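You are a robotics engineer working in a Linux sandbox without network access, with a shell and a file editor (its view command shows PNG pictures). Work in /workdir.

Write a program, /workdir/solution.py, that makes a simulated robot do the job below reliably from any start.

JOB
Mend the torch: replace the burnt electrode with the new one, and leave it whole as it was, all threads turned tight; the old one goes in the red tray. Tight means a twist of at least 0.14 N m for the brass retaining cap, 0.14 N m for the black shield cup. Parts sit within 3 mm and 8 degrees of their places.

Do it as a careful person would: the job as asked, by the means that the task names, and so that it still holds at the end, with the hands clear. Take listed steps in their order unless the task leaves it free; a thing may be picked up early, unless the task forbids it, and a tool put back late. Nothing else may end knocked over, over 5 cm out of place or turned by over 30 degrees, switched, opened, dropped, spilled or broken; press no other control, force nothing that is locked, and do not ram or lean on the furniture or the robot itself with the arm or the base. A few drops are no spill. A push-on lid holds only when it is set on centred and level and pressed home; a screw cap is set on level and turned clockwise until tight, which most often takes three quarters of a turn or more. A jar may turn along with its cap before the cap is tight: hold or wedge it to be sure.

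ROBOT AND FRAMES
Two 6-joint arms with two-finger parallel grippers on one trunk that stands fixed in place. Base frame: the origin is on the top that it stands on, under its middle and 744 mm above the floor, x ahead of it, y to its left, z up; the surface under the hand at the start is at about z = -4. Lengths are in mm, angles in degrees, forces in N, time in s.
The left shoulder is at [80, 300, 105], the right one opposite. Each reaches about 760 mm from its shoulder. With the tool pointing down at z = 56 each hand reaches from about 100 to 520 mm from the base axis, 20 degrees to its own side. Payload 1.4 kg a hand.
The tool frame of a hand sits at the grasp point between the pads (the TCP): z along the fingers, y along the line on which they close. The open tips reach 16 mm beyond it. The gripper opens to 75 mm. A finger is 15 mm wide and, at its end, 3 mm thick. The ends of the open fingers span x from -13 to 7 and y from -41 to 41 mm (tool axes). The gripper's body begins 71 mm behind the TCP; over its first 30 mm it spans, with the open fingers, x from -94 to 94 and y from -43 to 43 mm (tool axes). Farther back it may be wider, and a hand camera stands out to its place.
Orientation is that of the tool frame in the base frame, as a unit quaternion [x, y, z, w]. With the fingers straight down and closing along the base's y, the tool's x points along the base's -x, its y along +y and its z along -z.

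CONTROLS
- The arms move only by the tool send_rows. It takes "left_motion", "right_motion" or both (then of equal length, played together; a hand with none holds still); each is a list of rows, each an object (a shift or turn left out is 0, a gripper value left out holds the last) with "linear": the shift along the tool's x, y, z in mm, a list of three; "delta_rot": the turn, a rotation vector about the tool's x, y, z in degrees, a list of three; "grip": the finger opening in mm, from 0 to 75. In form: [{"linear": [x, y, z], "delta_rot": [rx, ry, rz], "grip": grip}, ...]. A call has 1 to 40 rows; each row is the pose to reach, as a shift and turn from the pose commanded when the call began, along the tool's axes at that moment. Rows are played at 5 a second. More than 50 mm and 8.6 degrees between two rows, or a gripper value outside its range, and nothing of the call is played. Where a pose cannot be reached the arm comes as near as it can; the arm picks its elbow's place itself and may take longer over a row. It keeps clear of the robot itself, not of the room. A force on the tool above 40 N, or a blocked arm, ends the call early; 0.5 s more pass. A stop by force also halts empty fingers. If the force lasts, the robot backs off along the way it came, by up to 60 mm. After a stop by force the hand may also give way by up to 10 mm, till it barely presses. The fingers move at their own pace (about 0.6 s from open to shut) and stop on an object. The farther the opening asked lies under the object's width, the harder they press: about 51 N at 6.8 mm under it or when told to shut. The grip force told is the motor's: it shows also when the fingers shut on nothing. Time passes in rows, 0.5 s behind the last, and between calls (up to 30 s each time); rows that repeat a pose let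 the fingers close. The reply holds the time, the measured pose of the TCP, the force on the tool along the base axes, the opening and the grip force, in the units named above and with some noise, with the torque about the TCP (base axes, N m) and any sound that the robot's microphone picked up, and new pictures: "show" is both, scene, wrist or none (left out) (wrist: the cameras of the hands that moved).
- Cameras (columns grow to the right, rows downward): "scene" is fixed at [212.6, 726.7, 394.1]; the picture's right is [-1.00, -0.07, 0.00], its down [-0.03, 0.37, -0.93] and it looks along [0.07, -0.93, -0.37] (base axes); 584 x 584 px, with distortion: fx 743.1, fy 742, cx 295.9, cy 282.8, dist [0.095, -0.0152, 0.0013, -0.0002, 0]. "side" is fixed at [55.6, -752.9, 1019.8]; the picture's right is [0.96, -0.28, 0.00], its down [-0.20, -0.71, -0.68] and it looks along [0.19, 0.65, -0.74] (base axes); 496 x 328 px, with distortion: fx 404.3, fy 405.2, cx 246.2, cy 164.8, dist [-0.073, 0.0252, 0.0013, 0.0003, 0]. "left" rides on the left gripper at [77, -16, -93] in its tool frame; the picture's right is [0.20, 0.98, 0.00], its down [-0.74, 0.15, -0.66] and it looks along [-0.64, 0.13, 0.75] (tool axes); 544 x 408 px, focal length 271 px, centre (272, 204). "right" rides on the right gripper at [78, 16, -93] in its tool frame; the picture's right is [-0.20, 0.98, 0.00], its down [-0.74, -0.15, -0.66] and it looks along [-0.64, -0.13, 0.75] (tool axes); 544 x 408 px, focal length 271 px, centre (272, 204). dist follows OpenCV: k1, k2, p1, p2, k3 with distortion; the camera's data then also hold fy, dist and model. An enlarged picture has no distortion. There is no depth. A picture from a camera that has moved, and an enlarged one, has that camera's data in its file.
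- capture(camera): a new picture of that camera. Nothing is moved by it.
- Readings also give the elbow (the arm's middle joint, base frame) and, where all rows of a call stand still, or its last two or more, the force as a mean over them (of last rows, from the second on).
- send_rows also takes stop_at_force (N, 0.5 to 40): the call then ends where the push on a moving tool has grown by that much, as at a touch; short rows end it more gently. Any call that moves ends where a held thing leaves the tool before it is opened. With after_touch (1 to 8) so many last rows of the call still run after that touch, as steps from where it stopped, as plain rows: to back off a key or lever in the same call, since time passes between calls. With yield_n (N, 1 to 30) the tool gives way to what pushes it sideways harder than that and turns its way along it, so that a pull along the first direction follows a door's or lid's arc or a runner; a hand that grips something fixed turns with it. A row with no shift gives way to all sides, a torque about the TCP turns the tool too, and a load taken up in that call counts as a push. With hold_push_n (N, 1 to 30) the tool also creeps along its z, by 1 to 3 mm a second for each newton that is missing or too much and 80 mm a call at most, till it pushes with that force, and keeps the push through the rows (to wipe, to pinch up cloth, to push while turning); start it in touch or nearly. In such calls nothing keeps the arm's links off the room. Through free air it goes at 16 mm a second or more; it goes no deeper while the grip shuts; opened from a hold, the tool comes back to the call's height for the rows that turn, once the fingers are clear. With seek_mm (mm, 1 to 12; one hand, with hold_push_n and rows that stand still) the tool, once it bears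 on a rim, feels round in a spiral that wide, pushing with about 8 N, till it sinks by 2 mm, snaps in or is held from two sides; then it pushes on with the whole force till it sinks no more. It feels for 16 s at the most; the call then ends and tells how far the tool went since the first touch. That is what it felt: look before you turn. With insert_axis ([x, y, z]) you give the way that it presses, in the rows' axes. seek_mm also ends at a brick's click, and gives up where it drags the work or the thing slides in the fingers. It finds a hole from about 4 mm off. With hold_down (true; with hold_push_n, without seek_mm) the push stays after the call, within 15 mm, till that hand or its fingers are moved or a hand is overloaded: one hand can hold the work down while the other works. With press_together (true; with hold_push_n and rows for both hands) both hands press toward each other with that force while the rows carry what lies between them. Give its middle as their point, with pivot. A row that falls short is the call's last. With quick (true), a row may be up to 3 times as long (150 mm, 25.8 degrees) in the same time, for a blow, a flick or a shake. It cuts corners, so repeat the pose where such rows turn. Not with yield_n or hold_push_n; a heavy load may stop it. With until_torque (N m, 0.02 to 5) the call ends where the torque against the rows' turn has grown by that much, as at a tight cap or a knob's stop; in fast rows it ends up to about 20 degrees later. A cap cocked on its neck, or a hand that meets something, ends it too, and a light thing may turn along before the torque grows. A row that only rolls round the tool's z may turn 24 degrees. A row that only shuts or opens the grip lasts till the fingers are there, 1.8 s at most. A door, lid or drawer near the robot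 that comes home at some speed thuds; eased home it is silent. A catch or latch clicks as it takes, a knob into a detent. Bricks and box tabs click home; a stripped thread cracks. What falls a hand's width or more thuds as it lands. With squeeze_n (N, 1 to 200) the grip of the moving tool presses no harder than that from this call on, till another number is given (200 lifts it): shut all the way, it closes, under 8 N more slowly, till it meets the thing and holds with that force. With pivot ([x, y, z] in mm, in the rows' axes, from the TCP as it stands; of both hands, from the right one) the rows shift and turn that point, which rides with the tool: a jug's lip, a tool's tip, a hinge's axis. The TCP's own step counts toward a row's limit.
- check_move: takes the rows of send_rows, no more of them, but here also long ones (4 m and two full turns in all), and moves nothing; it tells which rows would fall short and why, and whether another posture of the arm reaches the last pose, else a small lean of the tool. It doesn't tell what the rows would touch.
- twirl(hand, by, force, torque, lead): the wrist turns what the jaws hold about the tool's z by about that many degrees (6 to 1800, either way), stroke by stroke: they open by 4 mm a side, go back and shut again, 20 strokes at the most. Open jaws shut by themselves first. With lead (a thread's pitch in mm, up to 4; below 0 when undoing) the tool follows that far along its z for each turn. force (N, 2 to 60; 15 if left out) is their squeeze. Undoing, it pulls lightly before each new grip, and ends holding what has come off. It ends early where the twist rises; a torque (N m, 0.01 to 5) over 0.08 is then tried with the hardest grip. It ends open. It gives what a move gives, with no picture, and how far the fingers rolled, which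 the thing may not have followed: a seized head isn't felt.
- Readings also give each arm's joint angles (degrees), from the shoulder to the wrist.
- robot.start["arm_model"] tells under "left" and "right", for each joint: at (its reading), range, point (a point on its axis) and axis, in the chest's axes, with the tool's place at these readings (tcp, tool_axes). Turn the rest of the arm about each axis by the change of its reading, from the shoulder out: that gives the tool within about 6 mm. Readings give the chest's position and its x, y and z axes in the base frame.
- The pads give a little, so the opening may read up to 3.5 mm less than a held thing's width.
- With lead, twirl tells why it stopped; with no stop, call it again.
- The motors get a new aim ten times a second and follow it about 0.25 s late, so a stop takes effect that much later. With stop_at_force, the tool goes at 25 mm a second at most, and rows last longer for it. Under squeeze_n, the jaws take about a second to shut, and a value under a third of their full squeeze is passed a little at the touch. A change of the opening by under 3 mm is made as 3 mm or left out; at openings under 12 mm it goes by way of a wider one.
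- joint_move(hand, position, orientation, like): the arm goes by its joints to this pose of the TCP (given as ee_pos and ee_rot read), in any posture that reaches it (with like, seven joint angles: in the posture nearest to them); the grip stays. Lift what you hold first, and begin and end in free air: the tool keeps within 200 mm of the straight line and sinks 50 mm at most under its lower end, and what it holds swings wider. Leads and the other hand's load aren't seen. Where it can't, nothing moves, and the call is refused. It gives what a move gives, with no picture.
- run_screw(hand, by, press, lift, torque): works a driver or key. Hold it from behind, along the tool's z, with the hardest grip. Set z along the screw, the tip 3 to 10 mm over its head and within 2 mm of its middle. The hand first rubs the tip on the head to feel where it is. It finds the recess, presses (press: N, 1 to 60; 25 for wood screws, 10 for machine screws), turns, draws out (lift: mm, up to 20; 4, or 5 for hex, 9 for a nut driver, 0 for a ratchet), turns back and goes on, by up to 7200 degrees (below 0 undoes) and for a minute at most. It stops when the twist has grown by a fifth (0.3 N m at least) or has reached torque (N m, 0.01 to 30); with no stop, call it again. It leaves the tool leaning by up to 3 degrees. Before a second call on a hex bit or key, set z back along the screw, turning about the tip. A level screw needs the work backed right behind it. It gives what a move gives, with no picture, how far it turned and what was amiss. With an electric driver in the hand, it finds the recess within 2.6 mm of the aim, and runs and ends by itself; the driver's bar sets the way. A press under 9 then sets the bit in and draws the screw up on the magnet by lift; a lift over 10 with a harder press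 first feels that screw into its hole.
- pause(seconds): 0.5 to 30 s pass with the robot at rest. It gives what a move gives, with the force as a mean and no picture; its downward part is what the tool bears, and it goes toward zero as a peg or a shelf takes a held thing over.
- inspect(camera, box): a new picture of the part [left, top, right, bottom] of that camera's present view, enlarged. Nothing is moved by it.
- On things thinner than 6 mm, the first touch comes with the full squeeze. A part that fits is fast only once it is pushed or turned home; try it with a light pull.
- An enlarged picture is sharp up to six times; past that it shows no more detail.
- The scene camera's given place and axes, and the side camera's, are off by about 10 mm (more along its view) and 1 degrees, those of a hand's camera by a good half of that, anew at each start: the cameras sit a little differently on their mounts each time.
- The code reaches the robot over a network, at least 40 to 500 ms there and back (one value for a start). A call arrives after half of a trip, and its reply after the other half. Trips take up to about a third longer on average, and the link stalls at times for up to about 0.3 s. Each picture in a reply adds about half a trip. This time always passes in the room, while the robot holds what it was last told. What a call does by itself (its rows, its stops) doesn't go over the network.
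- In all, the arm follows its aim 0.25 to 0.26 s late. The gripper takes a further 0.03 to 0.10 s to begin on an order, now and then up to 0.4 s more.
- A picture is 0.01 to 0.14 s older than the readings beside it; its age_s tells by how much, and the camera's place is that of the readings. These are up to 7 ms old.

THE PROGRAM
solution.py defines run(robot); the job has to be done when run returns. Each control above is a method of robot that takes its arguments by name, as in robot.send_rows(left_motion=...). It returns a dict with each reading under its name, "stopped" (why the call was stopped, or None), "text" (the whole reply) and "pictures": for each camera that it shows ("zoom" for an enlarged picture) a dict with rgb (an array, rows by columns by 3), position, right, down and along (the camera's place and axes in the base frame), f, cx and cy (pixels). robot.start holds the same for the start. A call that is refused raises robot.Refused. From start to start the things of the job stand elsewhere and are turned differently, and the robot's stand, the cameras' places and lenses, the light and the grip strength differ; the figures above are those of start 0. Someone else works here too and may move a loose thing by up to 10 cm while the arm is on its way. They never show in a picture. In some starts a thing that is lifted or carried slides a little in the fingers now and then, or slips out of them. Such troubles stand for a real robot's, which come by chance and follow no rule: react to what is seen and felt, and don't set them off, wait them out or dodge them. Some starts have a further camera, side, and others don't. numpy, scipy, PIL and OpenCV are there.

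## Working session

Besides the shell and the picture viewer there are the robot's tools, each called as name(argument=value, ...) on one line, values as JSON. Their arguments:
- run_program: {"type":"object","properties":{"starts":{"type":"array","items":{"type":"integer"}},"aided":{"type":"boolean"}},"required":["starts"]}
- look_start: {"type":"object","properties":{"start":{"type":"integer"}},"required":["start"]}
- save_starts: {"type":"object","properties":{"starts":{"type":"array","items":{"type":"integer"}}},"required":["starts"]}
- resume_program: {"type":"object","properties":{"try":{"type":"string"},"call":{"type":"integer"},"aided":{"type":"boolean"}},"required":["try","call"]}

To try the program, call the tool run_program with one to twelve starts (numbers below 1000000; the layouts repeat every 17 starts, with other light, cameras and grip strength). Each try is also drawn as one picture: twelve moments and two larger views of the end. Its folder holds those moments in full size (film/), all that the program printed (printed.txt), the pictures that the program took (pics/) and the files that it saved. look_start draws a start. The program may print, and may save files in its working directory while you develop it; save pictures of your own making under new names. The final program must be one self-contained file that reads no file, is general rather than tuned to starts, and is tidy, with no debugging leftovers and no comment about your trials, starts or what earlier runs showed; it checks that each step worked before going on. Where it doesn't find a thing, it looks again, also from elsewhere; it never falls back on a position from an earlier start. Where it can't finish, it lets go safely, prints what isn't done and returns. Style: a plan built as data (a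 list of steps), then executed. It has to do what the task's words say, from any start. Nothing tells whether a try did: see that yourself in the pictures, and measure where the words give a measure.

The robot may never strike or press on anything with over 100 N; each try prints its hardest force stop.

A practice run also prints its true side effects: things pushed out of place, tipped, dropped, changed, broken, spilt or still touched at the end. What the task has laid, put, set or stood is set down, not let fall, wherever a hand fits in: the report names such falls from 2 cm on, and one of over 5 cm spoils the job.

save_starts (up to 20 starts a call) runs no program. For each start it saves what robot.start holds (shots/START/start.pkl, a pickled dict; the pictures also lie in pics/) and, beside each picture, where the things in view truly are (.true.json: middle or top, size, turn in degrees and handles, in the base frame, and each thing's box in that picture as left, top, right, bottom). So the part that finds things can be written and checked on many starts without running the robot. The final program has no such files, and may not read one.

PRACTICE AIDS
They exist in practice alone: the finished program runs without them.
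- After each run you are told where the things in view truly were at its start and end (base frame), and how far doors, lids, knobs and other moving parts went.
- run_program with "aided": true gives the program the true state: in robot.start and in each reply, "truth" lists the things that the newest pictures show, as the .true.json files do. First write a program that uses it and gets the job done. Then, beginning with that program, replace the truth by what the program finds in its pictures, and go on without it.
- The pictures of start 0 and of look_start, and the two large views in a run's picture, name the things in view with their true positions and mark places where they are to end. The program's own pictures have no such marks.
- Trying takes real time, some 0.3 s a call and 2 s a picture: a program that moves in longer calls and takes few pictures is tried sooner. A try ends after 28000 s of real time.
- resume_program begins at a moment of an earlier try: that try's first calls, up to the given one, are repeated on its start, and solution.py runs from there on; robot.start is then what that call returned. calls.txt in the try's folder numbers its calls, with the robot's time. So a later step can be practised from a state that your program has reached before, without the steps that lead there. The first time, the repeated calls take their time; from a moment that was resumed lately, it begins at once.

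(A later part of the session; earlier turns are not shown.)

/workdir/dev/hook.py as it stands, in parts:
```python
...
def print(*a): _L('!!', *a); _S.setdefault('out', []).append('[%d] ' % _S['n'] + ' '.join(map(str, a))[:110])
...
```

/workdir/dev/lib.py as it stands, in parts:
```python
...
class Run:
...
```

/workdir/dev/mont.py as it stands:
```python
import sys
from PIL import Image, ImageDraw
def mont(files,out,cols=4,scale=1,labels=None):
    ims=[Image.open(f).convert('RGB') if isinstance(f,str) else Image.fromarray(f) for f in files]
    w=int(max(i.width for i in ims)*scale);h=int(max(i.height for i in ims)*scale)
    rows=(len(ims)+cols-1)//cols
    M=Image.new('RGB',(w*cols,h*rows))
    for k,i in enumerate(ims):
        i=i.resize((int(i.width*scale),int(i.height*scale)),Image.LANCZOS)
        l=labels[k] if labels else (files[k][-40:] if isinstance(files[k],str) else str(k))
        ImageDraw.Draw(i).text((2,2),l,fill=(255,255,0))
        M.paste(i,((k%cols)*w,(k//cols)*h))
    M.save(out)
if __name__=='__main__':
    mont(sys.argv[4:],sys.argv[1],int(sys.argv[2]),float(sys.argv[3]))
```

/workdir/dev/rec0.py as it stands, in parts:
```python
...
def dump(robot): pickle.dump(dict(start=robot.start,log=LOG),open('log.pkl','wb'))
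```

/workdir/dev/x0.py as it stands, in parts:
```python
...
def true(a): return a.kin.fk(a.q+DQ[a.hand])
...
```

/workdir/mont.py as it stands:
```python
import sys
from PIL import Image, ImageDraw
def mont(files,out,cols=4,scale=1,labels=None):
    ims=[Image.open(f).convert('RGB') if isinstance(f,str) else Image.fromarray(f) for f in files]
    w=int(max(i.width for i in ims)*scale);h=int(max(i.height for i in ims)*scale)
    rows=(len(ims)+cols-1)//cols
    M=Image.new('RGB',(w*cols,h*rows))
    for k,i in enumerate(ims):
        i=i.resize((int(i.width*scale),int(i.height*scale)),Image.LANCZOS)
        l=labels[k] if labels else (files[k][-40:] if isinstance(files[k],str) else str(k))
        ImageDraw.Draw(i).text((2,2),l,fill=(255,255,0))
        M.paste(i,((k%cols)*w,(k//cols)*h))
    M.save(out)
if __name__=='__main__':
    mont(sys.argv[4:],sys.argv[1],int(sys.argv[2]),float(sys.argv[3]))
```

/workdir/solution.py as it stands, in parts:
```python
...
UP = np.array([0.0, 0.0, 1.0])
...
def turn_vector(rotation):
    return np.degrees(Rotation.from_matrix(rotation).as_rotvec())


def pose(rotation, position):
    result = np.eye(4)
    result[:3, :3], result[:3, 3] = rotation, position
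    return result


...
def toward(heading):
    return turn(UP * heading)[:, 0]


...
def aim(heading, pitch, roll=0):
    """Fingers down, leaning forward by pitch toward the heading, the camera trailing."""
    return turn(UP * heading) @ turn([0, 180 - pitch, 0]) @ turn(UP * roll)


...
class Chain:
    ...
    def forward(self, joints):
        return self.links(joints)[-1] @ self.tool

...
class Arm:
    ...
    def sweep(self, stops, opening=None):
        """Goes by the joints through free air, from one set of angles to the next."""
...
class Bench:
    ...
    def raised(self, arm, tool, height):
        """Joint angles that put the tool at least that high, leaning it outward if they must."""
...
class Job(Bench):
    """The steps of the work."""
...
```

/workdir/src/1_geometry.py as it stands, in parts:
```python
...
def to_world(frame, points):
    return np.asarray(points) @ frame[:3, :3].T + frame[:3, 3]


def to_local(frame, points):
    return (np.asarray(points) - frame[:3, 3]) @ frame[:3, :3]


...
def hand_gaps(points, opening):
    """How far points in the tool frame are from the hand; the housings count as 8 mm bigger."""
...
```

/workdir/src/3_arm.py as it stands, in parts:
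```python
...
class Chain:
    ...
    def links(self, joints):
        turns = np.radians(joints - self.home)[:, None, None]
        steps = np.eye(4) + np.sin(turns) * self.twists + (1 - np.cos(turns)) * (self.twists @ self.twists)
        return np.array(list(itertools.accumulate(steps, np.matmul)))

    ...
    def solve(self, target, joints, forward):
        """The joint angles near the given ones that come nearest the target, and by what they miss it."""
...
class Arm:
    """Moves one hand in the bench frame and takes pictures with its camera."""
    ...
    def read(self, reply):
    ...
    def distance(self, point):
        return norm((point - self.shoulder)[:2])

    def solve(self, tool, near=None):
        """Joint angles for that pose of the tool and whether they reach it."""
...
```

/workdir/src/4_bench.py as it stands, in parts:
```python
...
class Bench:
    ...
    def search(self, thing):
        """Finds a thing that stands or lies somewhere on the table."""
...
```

View /workdir/v/b.png

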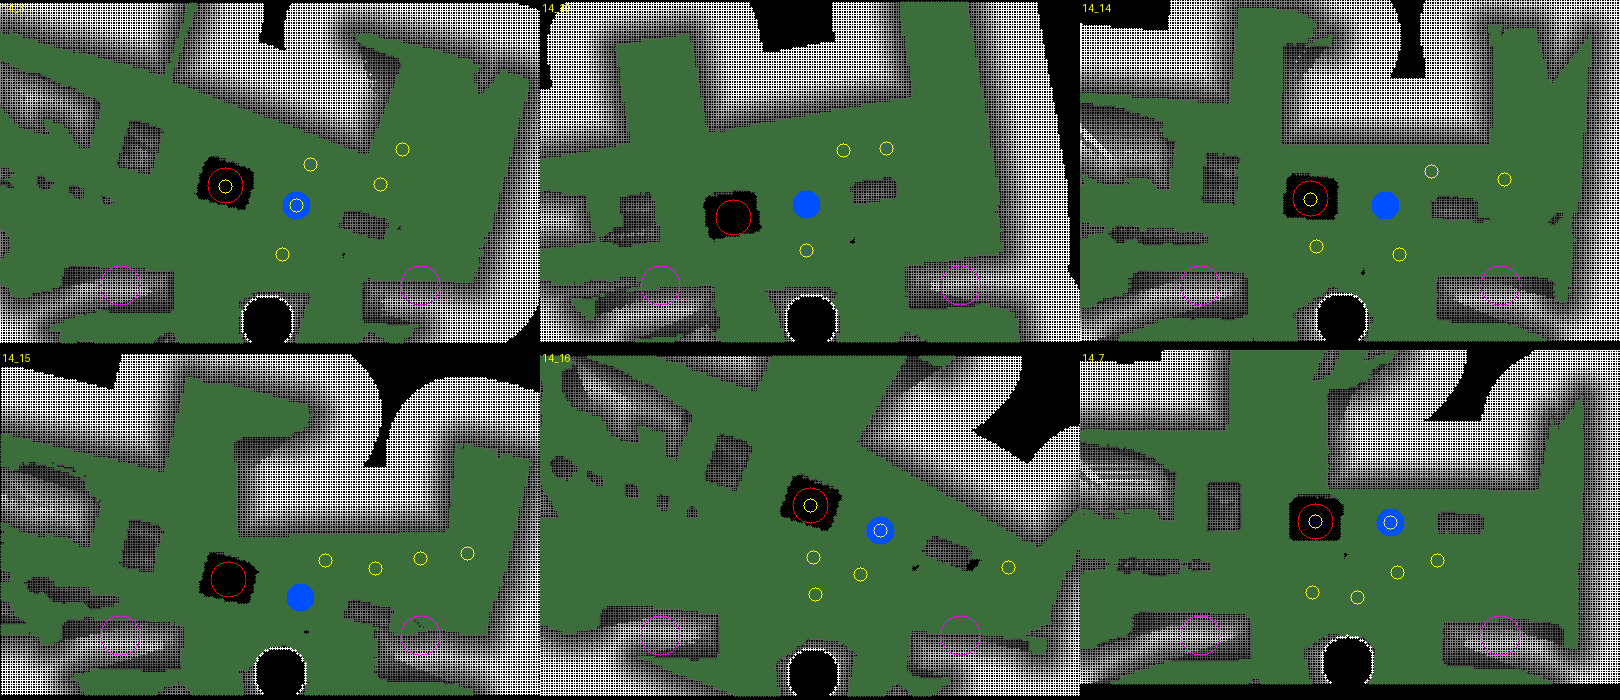

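```bash
cd /workdir && ls runs/014_start3 runs/014_start3/film | head -40; ls shots/3/pics; python3 -c "
import json
for s in (3,14,15):
    d=json.load(open(f'shots/{s}/pics/000_scene.true.json'))
    for t in (d if isinstance(d,list) else d.get('things',d)): print(s,str(t)[:230])
" | grep -i -E "leaf|sheet|card|instr|manual"
```

```text
runs/014_start3:
calls.txt
film
film.png
log.pkl
log.txt
pics
printed.txt
solution.py

runs/014_start3/film:
00_0s.png
01_39s.png
02_92s.png
03_137s.png
04_195s.png
05_276s.png
06_387s.png
07_534s.png
08_737s.png
09_872s.png
10_1021s.png
11_1167s.png
000_left.json
000_left.png
000_left.true.json
000_right.json
000_right.png
000_right.true.json
000_scene.json
000_scene.png
000_scene.true.json
000_side.json
000_side.png
000_side.true.json
3 {'name': 'feed drive leaflet', 'centre': [633.0, 411.0, 132.0], 'size': [420.0, 193.0, 265.0], 'yaw': -103.0, 'tilt': 0, 'foot_top_z': [0.0, 265.0], 'box': [211, 162, 368, 318]}
3 {'name': 'torch leaflet', 'centre': [506.0, -16.0, 132.0], 'size': [420.0, 193.0, 265.0], 'yaw': -108.0, 'tilt': 0, 'foot_top_z': [0.0, 265.0], 'box': [305, 174, 564, 416]}
14 {'name': 'feed drive leaflet', 'centre': [551.0, 434.0, 128.0], 'size': [420.0, 193.0, 265.0], 'yaw': -94.0, 'tilt': 0, 'foot_top_z': [-5.0, 260.0], 'box': [-8, 242, 95, 421]}
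14 {'name': 'torch leaflet', 'centre': [457.0, -86.0, 128.0], 'size': [420.0, 193.0, 265.0], 'yaw': -90.0, 'tilt': 0, 'foot_top_z': [-5.0, 260.0], 'box': [153, 229, 349, 394]}
15 {'name': 'feed drive leaflet', 'centre': [538.0, 438.0, 124.0], 'size': [420.0, 193.0, 265.0], 'yaw': -101.0, 'tilt': 0, 'foot_top_z': [-9.0, 256.0], 'box': [175, 181, 330, 342]}
15 {'name': 'torch leaflet', 'centre': [391.0, -109.0, 124.0], 'size': [420.0, 193.0, 265.0], 'yaw': -86.0, 'tilt': 0, 'foot_top_z': [-9.0, 256.0], 'box': [290, 217, 564, 452]}
```

```bash
cd /workdir && cat > /tmp/m.py <<'E'
exec(open('/workdir/dev/lib.py').read())
fs=[f'/workdir/shots/{s}/pics/000_{c}.png' for s in (3,14,15) for c in ('scene','side') if os.path.exists(f'/workdir/shots/{s}/pics/000_{c}.png')]
mont([np.array(Image.open(f).convert('RGB')) for f in fs],'/workdir/v/a.png',3,.9,[f[-28:] for f in fs])
E
python3 /tmp/m.py
```

```text
(no output)
```

View /workdir/v/a.png

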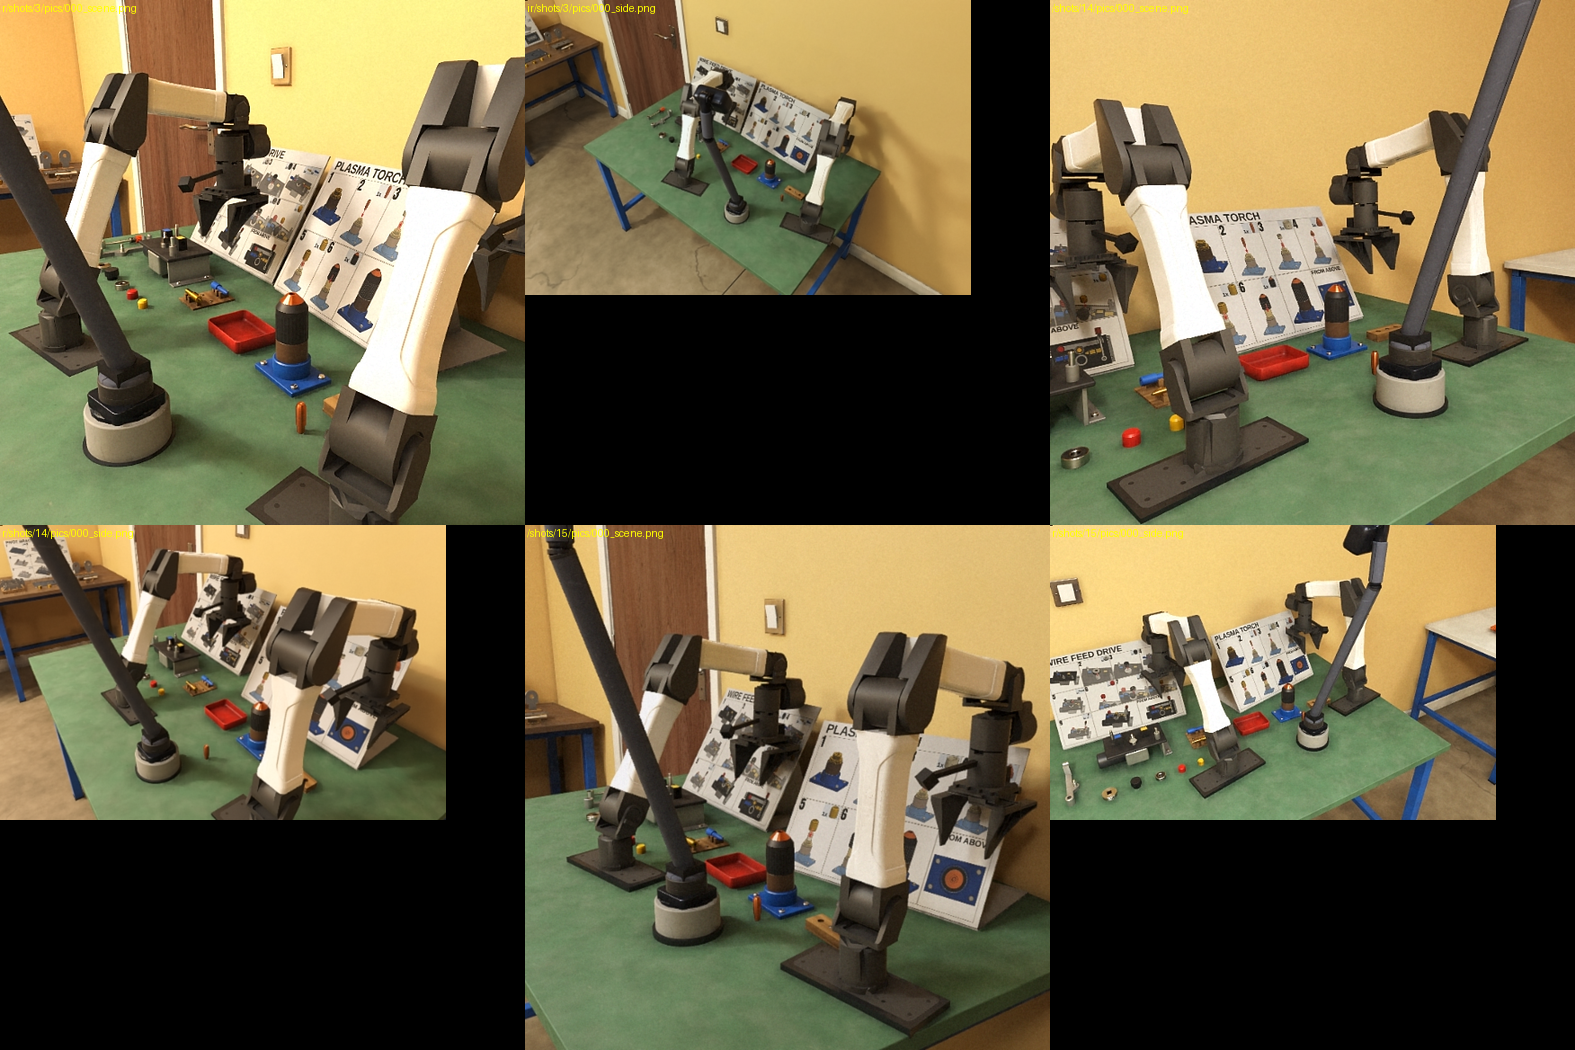

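```bash
cd /workdir && grep -h -E "ROBOT|!!" runs/014_start15/log.txt | cut -c1-330 | head -8; cat > /tmp/m.py <<'E'
exec(open('/workdir/dev/lib.py').read())
R=Run('14_14')
for n in range(427,435):
    nm,kw,r=R.rec[n-1];print(n,nm,kw,r['stopped'],r['left_ee_pos'],r['left_ft_force'],r['left_joint angles'],[l[:250] for l in r['text'].split('\n') if not l.startswith(('left_','right_','chest','clock'))])
R=Run('14_15')
k=0
for n,(nm,kw,r) in enumerate(R.rec,1):
    if 'body' in r['text'] and k<3:
        k+=1;print(n,kw,r['stopped'],r['right_ee_pos'],r['right_joint angles'],[l[:300] for l in r['text'].split('\n') if not l.startswith(('left_','right_','chest','clock'))],list(r.keys()))
print(R.D['start']['arm_model']['right'])
E
python3 /tmp/m.py
```

```text
[282 607s]   !! While trying to take the swirl ring off: the right hand was held up
[287 614s]   !! While trying to take the swirl ring off: the right hand was held up
[292 620s]   !! While trying to take the swirl ring off: the right hand was held up
[297 626s]   !! While trying to put down what the hands hold: the right hand was held up
[302 633s]   !! While trying to put down what the hands hold: the right hand was held up
[307 640s]   !! While trying to put down what the hands hold: the right hand was held up
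[308 644s]   !! Not done: take the swirl ring off; put the burnt electrode in the tray; put the new electrode in; put the swirl ring on; put the nozzle on; screw the retaining cap on; screw the shield cup on; see that the burnt electrode is in the tray; put down what the hands holdTraceback (most recent call last):
  File "/tmp/m.py", line 4, in <module>
    nm,kw,r=R.rec[n-1];print(n,nm,kw,r['stopped'],r['left_ee_pos'],r['left_ft_force'],r['left_joint angles'],[l[:250] for l in r['text'].split('\n') if not l.startswith(('left_','right_','chest','clock'))])
                                                  ~^^^^^^^^^^^^^^^
KeyError: 'left_ee_pos'
```

```bash
cd /workdir && sed -i 's/for n in range(427,435):/for n in range(428,435):/' /tmp/m.py; sed -i "s/r\['left_ee_pos'\],r\['left_ft_force'\],r\['left_joint angles'\]/r.get('left_ee_pos'),r.get('left_ft_force'),r.get('left_joint angles')/" /tmp/m.py; python3 /tmp/m.py | cut -c1-900; sed -n 279,284p runs/014_start15/calls.txt | cut -c1-400
```

```text
428 send_rows {'left_motion': 22} None [532.7, 129.6, 176.5] [-5.8, 1.2, 0.2] [19.4, 46.2, 0.0, 28.6, 77.9, 89.5, 2.8] ["left joints allow a turn about the tool's z of: [120.0, -120.0]"]
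429 inspect {'camera': 'left', 'box': [195, 23, 337, 129]} None None None None ['3.83 times; it has an f, cx and cy of its own']
430 send_rows {'left_motion': 7} None [539.9, 130.6, 162.8] [-13.9, 1.3, 23.1] [19.5, 23.9, 0.0, 74.7, 38.7, 90.9, 2.5] ["left joints allow a turn about the tool's z of: [120.0, -110.0]"]
431 send_rows {'left_motion': 3} None [547.1, 130.0, 166.5] [-9.9, 0.5, 21.5] [19.5, 24.0, 0.0, 74.7, 36.8, 91.3, 2.0] ["left joints allow a turn about the tool's z of: [120.0, -110.0]"]
432 send_rows {'left_motion': 6} None [544.5, 130.8, 171.3] [-9.2, 0.3, 15.7] [19.4, 25.1, 0.0, 71.1, 41.0, 90.9, 1.9] ["left joints allow a turn about the tool's z of: [120.0, -110.0]"]
433 send_rows {'left_motion': 17} None [269.7, 281.1, 236.5] [0.6, -0.4, 0.6] [18.1, -19.3, 0.0, 95.6, 87.4, 92.5, -64.6] ['left hand out of reach, approached as far as the arm can: row 13 (row 13: joint 4 at its end (1 is at the shoulder); short by 22.0 mm and 5.0 degrees)', "left joints allow a turn about the tool's z of: [30.0, -170.0]"]
434 send_rows {'left_motion': 6} None [235.4, 298.8, 229.3] [0.5, -0.6, 1.1] [20.3, -32.5, 0.0, 106.2, 86.4, 96.0, -74.0] ["left joints allow a turn about the tool's z of: [30.0, -210.0]"]
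97 {'right_motion': 6} None [81.6, -135.8, 138.4] [82.2, -48.5, 0.0, 133.9, 59.0, 89.2, -1.9] ["right hand out of reach, approached as far as the arm can: row 3 (row 3: the arm would meet the robot's body; short by 7.0 mm and 2.0 degrees)", "right joints allow a turn about the tool's z of: [120.0, 0.0]"] ['stopped', 'text', 'clock', 'left_ee_pos', 'left_ee_rot', 'left_ft_force', 'left_wrist_torque', 'left_gripper_width', 'left_grip_force', 'left_joint angles', 'left_elbow', 'right_ee_pos', 'right_ee_rot', 'right_ft_force', 'right_wrist_torque', 'right_gripper_width', 'right_grip_force', 'right_joint angles', 'right_elbow', 'right hand out of reach, approached as far as the arm can', "right joints allow a turn about the tool's z of", 'chest position', 'chest axes', 'truth', 'pictures']
282 {'right_motion': 8} None [253.5, -273.9, 58.6] [8.2, -26.0, 0.0, 139.6, 46.0, 90.2, -1.4] ["right hand out of reach, approached as far as the arm can: row 4 (row 4: the arm would meet the robot's body; short by 13.0 mm and 0.0 degrees)", "right joints allow a turn about the tool's z of: [130.0, -130.0]"] ['stopped', 'text', 'clock', 'left_ee_pos', 'left_ee_rot', 'left_ft_force', 'left_wrist_torque', 'left_gripper_width', 'left_grip_force', 'left_joint angles', 'left_elbow', 'right_ee_pos', 'right_ee_rot', 'right_ft_force', 'right_wrist_torque', 'right_gripper_width', 'right_grip_force', 'right_joint angles', 'right_elbow', 'right hand out of reach, approached as far as the arm can', "right joints allow a turn about the tool's z of", 'chest position', 'chest axes', 'truth', 'pictures']
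287 {'right_motion': 8} None [254.6, -275.4, 56.7] [8.2, -25.3, 0.0, 139.6, 45.6, 90.8, -1.2] ["right hand out of reach, approached as far as the arm can: row 4 (row 4: the arm would meet the robot's body; short by 12.0 mm and 0.0 degrees)", "right joints allow a turn about the tool's z of: [130.0, -130.0]"] ['stopped', 'text', 'clock', 'left_ee_pos', 'left_ee_rot', 'left_ft_force', 'left_wrist_torque', 'left_gripper_width', 'left_grip_force', 'left_joint angles', 'left_elbow', 'right_ee_pos', 'right_ee_rot', 'right_ft_force', 'right_wrist_torque', 'right_gripper_width', 'right_grip_force', 'right_joint angles', 'right_elbow', 'right hand out of reach, approached as far as the arm can', "right joints allow a turn about the tool's z of", 'chest position', 'chest axes', 'truth', 'pictures']
{'at': [0.32, 4.07, 0.0, 99.1, 76.89, 89.8, 0.39], 'range': [[-148.0, 173.0], [-88.0, 118.0], [0.0, 0.0], [2.0, 175.0], [-88.0, 88.0], [2.0, 178.0], [-118.0, 118.0]], 'point': [[60.0, -300.0, -40.9], [80.0, -299.9, 0.0], [80.0, -299.9, 0.0], [98.8, -299.8, 263.4], [351.0, -298.4, 265.9], [390.4, -298.2, 191.9], [350.9, -298.3, 156.6]], 'axis': [[0.0, 0.0, 1.0], [-0.0056, 1.0, 0.0], [0.0, 0.0, 0.0], [-0.0056, 1.0, 0.0], [-0.0056, 1.0, 0.0], [-1.0, -0.0056, 0.0011], [-0.0011, 0.0036, -1.0]], 'slides': [False, False, False, False, False, False, False], 'tcp': [306.7, -297.7, 25.7], 'tool_axes': [[-1.0, 0.0012, 0.0011], [0.0012, 1.0, 0.0036], [-0.0011, 0.0036, -1.0]]}
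279 604.6 s send_rows
280 604.8 s inspect
281 605.2 s inspect
282 606.9 s send_rows
283 608.8 s send_rows
284 611.2 s send_rows
```

```bash
cd /workdir && cat src/[1-9]_*.py > solution.py && cat >> solution.py <<'E'

def run(robot):
    import re, pickle
    job = Job(robot); arm = job.arms[1]; out = []
    sh = arm.shoulder
    arm.sweep([job.raised(arm, pose(aim(0, 10), sh + [200, 0, 190]), 0)])
    origin = inv(arm.chain.forward(arm.goal))
    def probe(tag, tools):
        steps = [origin @ t for t in tools]
        rows = [{'linear': s[:3, 3].tolist(), 'delta_rot': turn_vector(s[:3, :3]).tolist()} for s in steps]
        try: text = robot.check_move(right_motion=rows)['text']
        except Exception as e: text = 'REFUSED ' + str(e)
        out.append((tag, tools, text))
    for heading, pitch in [(0, 0), (0, 10), (0, 20), (0, 30), (30, 20), (60, 20), (90, 20), (-30, 20), (-60, 20), (60, 10), (0, -15)]:
        for z in (20, 80, 150):
            probe(('shoulder', heading, pitch, z), [pose(aim(20 + heading, pitch), sh + toward(20) * r + UP * z) for r in np.linspace(270, 75, 40)])
    for heading, pitch in [(80, 0), (80, 20), (120, 20), (180, 10), (180, 30), (20, 10)]:
        for z in (20, 100):
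            probe(('mast', heading, pitch, z), [pose(aim(heading, pitch), [x, -20, z]) for x in np.linspace(235, 40, 40)])
    pickle.dump(dict(out=out, start={**robot.start, 'pictures': None}), open('probe.pkl', 'wb'))
    print(out[6][2][:600])
E
python3 -c "import solution"
```

```text
(no output)
```

run_program(starts=[0], aided=true)

```text
start 0: the program ran to its end; ended at 8 s after 46 calls; force stops 0; side effects: none; picture: runs/015_start0/film.png
truly, at the start (base frame, mm): new electrode middle [409.0, 85.0, 16.0], turned -2.0 degrees; black shield cup middle [338.0, 55.0, 92.0], turned -79.0 degrees; red tray top [308.0, 202.0, 0.0], turned -79.0 degrees; blue inlet guide middle [326.0, 392.0, 14.0], turned -168.0 degrees; red tray middle [308.0, 202.0, 8.0], turned -79.0 degrees; brass outlet guide middle [266.0, 384.0, 14.0], turned 12.0 degrees; torch leaflet middle [556.0, 120.0, 129.0], turned -74.0 degrees; yellow axle cap middle [172.0, 398.0, 4.0], turned 101.0 degrees; red pivot cap middle [160.0, 457.0, 4.0], turned 101.0 degrees; feed drive leaflet middle [499.0, 638.0, 129.0], turned -79.0 degrees
truly, at the end (base frame, mm): new electrode middle [409.0, 85.0, 16.0], turned -2.0 degrees; black shield cup middle [338.0, 55.0, 92.0], turned -79.0 degrees; red tray top [308.0, 202.0, 0.0], turned -79.0 degrees; blue inlet guide middle [326.0, 392.0, 14.0], turned -168.0 degrees; red tray middle [308.0, 202.0, 8.0], turned -79.0 degrees; brass outlet guide middle [266.0, 384.0, 14.0], turned 12.0 degrees; torch leaflet middle [556.0, 120.0, 129.0], turned -74.0 degrees; yellow axle cap middle [172.0, 398.0, 4.0], turned 101.0 degrees; red pivot cap middle [160.0, 457.0, 4.0], turned 101.0 degrees; feed drive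 leaflet middle [499.0, 638.0, 129.0], turned -79.0 degrees
right hand would fall short: row 16, 17, 18, 19, 20, 21, 22, 23, 24, 25, 26, 27, 28, 29, 30, 31, 32, 33, 34, 35, 36, 37, 38, 39, 40 (row 16: the arm would meet the robot's body; short by 6.0 mm and 0.0 degrees; no clear posture reaches the last pose from here)
```

```bash
cd /workdir && cat > dev/probe.py <<'E'
exec(open('/workdir/dev/lib.py').read())
import re
D=pickle.load(open('/workdir/runs/015_start0/probe.pkl','rb'))
class Rb: start=D['start']
arm=Arm(Rb,'right')
for tag,tools,text in D['out']:
    g=re.search(r'\(row (\d+): ([^;]*)',text)
    if not g: print(tag,text[:60]);continue
    k=int(g[1])-1;T=tools[max(k-1,0)];q,ok=arm.solve(T)
    L=arm.chain.links(q);P=arm.chain.points
    s=to_world(L[0],P[1]);e=to_world(L[1],P[2]);f=P[0]*[1,1,0]
    gap=lambda a,b:hand_gaps(to_local(T,np.linspace(a,b,30)),75).min()
    print(tag,g[2][-22:],'r %.0f'%arm.distance(T[:3,3]),'x %.0f'%T[0,3],ok,q.round(0),'col %.0f upper %.0f mast %.0f'%(gap(f,s),gap(s,e),gap(np.zeros(3),UP*120)))
E
python3 dev/probe.py
```

```text
('shoulder', 0, 0, 20)  meet the robot's body r 165 x 215 True [ 20.  -9. 137.  51.  90.  -0.] col 43 upper 43 mast 263
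('shoulder', 0, 0, 80)  meet the robot's body r 125 x 178 True [ 20. -23. 133.  70.  90.  -0.] col 48 upper 23 mast 253
('shoulder', 0, 0, 150) (1 is at the shoulder) r 100 x 154 False [ 20. -29. 120.  87.  90.  -0.] col 89 upper 39 mast 265
('shoulder', 0, 10, 20)  meet the robot's body r 185 x 234 True [ 20. -15. 141.  44.  90.  -0.] col 46 upper 46 mast 264
('shoulder', 0, 10, 80)  meet the robot's body r 155 x 206 True [ 20. -26. 134.  62.  90.  -0.] col 39 upper 34 mast 257
('shoulder', 0, 10, 150) every row is in reach
('shoulder', 0, 20, 20)  meet the robot's body r 200 x 248 True [ 20. -21. 146.  35.  90.  -0.] col 38 upper 38 mast 263
('shoulder', 0, 20, 80)  meet the robot's body r 180 x 229 True [ 20. -30. 137.  53.  90.  -0.] col 40 upper 40 mast 260
('shoulder', 0, 20, 150) every row is in reach
('shoulder', 0, 30, 20)  meet the robot's body r 205 x 253 True [ 20. -31. 154.  27.  90.  -0.] col 30 upper 31 mast 260
('shoulder', 0, 30, 80)  meet the robot's body r 205 x 253 True [ 20. -34. 141.  43.  90.  -0.] col 46 upper 46 mast 263
('shoulder', 0, 30, 150) every row is in reach
('shoulder', 30, 20, 20)  meet the robot's body r 175 x 225 True [ 17. -27. 149.  41.  79. -31.] col 37 upper 37 mast 265
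('shoulder', 30, 20, 80)  meet the robot's body r 150 x 201 True [ 17. -36. 139.  60.  79. -32.] col 29 upper 29 mast 259
('shoulder', 30, 20, 150) every row is in reach
('shoulder', 60, 20, 20)  meet the robot's body r 130 x 182 True [ 14. -36. 152.  55.  72. -65.] col 36 upper 36 mast 224
('shoulder', 60, 20, 80)  meet the robot's body r 125 x 178 True [ 13. -39. 139.  71.  72. -65.] col 45 upper 45 mast 230
('shoulder', 60, 20, 150) (1 is at the shoulder) r 110 x 163 False [ 13. -39. 123.  87.  72. -65.] col 67 upper 67 mast 253
('shoulder', 90, 20, 20)  meet the robot's body r 130 x 182 True [ 13. -29. 149.  62.  70. -97.] col 50 upper 50 mast 233
('shoulder', 90, 20, 80)  meet the robot's body r 120 x 173 True [ 13. -34. 137.  79.  70. -98.] col 50 upper 50 mast 239
('shoulder', 90, 20, 150) (1 is at the shoulder) r 170 x 220 False [ 15. -22. 116.  87.  70. -94.] col 113 upper 113 mast 272
('shoulder', -30, 20, 20)  meet the robot's body r 120 x 173 True [ 24. -44. 155.  52. 101.  33.] col 9 upper 9 mast 201
('shoulder', -30, 20, 80)  meet the robot's body r 95 x 149 True [ 25. -51. 143.  72. 101.  34.] col 26 upper 12 mast 210
('shoulder', -30, 20, 150) every row is in reach
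('shoulder', -60, 20, 20)  meet the robot's body r 135 x 187 True [ 26. -34. 151.  54. 108.  65.] col 40 upper 40 mast 169
('shoulder', -60, 20, 80)  meet the robot's body r 125 x 178 True [ 27. -39. 139.  71. 108.  65.] col 45 upper 45 mast 175
('shoulder', -60, 20, 150) (1 is at the shoulder) r 105 x 159 False [ 26. -41. 124.  87. 107.  64.] col 63 upper 63 mast 194
('shoulder', 60, 10, 20)  meet the robot's body r 125 x 178 True [ 25. -32. 150.  56.  82. -54.] col 37 upper 37 mast 212
('shoulder', 60, 10, 80)  meet the robot's body r 120 x 173 True [ 26. -35. 138.  71.  82. -54.] col 47 upper 47 mast 215
('shoulder', 60, 10, 150) (1 is at the shoulder) r 105 x 159 False [ 27. -37. 123.  87.  82. -52.] col 59 upper 59 mast 235
('shoulder', 0, -15, 20)  meet the robot's body r 135 x 187 True [ 20.   1. 134.  61.  90.  -0.] col 40 upper 37 mast 259
('shoulder', 0, -15, 80)  meet the robot's body r 100 x 154 True [ 20. -13. 131.  77.  90.  -0.] col 68 upper 19 mast 251
('shoulder', 0, -15, 150) (1 is at the shoulder) r 270 x 314 False [20. 15. 85. 87. 90. -0.] col 224 upper 126 mast 330
('mast', 80, 0, 20)  meet the robot's body r 284 x 105 True [ 81.  17. 110.  53.  90.   1.] col 162 upper 140 mast 45
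('mast', 80, 0, 100)  meet the robot's body r 280 x 75 True [86. 12. 98. 71. 90.  6.] col 173 upper 127 mast 29
('mast', 80, 20, 20)  meet the robot's body r 284 x 105 True [ 81.  -1. 130.  31.  90.   1.] col 121 upper 121 mast 45
('mast', 80, 20, 100)  meet the robot's body r 280 x 75 True [ 87.  -7. 116.  50.  93.   7.] col 139 upper 126 mast 30
('mast', 120, 20, 20)  meet the robot's body r 285 x 115 True [ 77.   1. 127.  36.  76. -41.] col 149 upper 148 mast 31
('mast', 120, 20, 100)  meet the robot's body r 281 x 80 True [ 84.  -5. 115.  54.  78. -34.] col 148 upper 139 mast 51
('mast', 180, 10, 20) (1 is at the shoulder) r 330 x 235 False [  61.   16.  109.   59.   82. -117.] col 219 upper 178 mast 147
('mast', 180, 10, 100) (1 is at the shoulder) r 330 x 235 False [  61.   13.   95.   77.   82. -117.] col 233 upper 182 mast 160
('mast', 180, 30, 20) (1 is at the shoulder) r 330 x 235 False [  56.   25.   98.   71.   70. -117.] col 235 upper 192 mast 181
('mast', 180, 30, 100) (1 is at the shoulder) r 330 x 235 False [  56.   21.   85.   87.   70. -117.] col 255 upper 179 mast 201
('mast', 20, 10, 20)  meet the robot's body r 281 x 80 True [ 83.   7. 121.  48.  99.  63.] col 193 upper 180 mast 6
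('mast', 20, 10, 100)  meet the robot's body r 280 x 50 True [ 89.   2. 107.  67.  99.  69.] col 204 upper 190 mast 26
```

```bash
cd /workdir && cat > dev/nudge.py <<'E'
# nudge.py RUNS: when did things outside the job move
exec(open('/workdir/dev/lib.py').read())
OWN=('burnt electrode','new electrode','cream swirl ring','copper torch nozzle','brass retaining cap','black shield cup')
for name in sys.argv[1:]:
    R=Run(name);last={}
    for n,(nm,kw,r) in enumerate(R.rec,1):
        for t in r.get('truth') or []:
            if 'centre' not in t or t['name'] in OWN: continue
            c=np.r_[t['centre'],t['yaw']]
            if t['name'] in last and abs(c-last[t['name']][1]).max()>1.5: print(name,t['name'],last[t['name']],'->',n,c)
            last[t['name']]=(n,c)
E
python3 dev/nudge.py 14_3 14_7 14_8 14_9 14_10 14_11 14_13 14_15 14_16 13_0 13_1 13_2 13_5 13_6; grep -E "carried|grasp" runs/014_start3/log.txt | cut -c1-170
```

```text
14_3 torch leaflet (277, array([ 508.,  -15.,  132., -108.])) -> 278 [ 508.  -12.  132. -108.]
14_3 torch leaflet (278, array([ 508.,  -12.,  132., -108.])) -> 279 [ 508.   -8.  132. -109.]
[146 294s]   grasp shield cup cost 0.04 right q [ 54.9  -2.4 111.2  48.9  90.6   0.9] z [ 0.2  0.3 -0.9]
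[154 310s]   carried to [-96.8  28.3   0. ] q [ 74.2  -6.9 113.1  51.7  90.6   0.8]
[216 461s]   grasp retaining cap cost 1.00 right q [ 54.9  -2.4 110.8  49.4  90.6   0.9] z [ 0.2  0.3 -0.9]
[224 477s]   carried to [  43.2 -166.7    0. ] q [ 20.3 -15.9 123.7  50.7  90.8   0.7]
[237 492s]   grasp nozzle cost 1.86 right q [ 54.8  -2.7 107.5  52.9  90.5   0.8] z [ 0.2  0.3 -0.9]
[245 507s]   carried to [ 83.2 -26.7   0. ] q [ 39.9   9.2 100.   53.2  81.5 -28.8]
[259 523s]   grasp swirl ring cost 3.01 right q [ 54.8  -2.5 110.8  49.4  90.6   0.9] z [ 0.2  0.3 -0.9]
[268 540s]   carried to [ 113.2 -211.7    0. ] q [  8.2  -1.6 112.6  48.7  91.3   1. ]
[281 556s]   grasp burnt electrode cost 4.95 left q [63.4 17.2 88.3 53.2 90.3 -2.1] z [ 0.1 -0.3 -0.9]
[291 577s]   carried to [ 39.6 143.4   4. ] q [ 44.3  -4.3 111.6  51.4  90.2  -2.2]
[303 591s]   grasp new electrode cost 5.20 right q [ 57.9 -29.1 145.8  44.7  79.6 -31.2] z [ 0.   0.3 -0.9]
[314 613s]   carried to [-0.1  0.2 72. ] q [ 54.7  -2.6 100.6  59.9  90.2   0.6]
[338 637s]   grasp swirl ring cost 3.09 right q [  8.9   2.5 126.4  29.4  91.6   1.2] z [ 0.3  0.  -0.9]
[346 654s]   carried to [-0.1  0.2 84. ] q [54.6 -1.9 99.6 60.2 90.5  0.7]
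[374 682s]   grasp nozzle cost 3.36 right q [ 39.6  12.  114.7  33.9  80.6 -28.9] z [ 0.1  0.3 -0.9]
[383 699s]   carried to [ -0.1   0.2 100. ] q [54.6 -1.8 96.8 62.5 89.9  0.6]
[407 722s]   grasp retaining cap cost 1.11 right q [ 21.  -11.8 137.9  32.3  91.3   1.2] z [ 0.3  0.1 -0.9]
[416 740s]   carried to [-0.1  0.2 78.7] q [55.  -1.4 95.1 64.7 90.7  0.8]
[507 918s]   grasp shield cup cost 0.06 right q [ 74.   -3.8 128.   33.3  90.4   1.1] z [ 0.1  0.3 -0.9]
[517 937s]   carried to [-0.1  0.2 66.7] q [54.7 -1.2 92.6 66.6 90.6  0.5]
```

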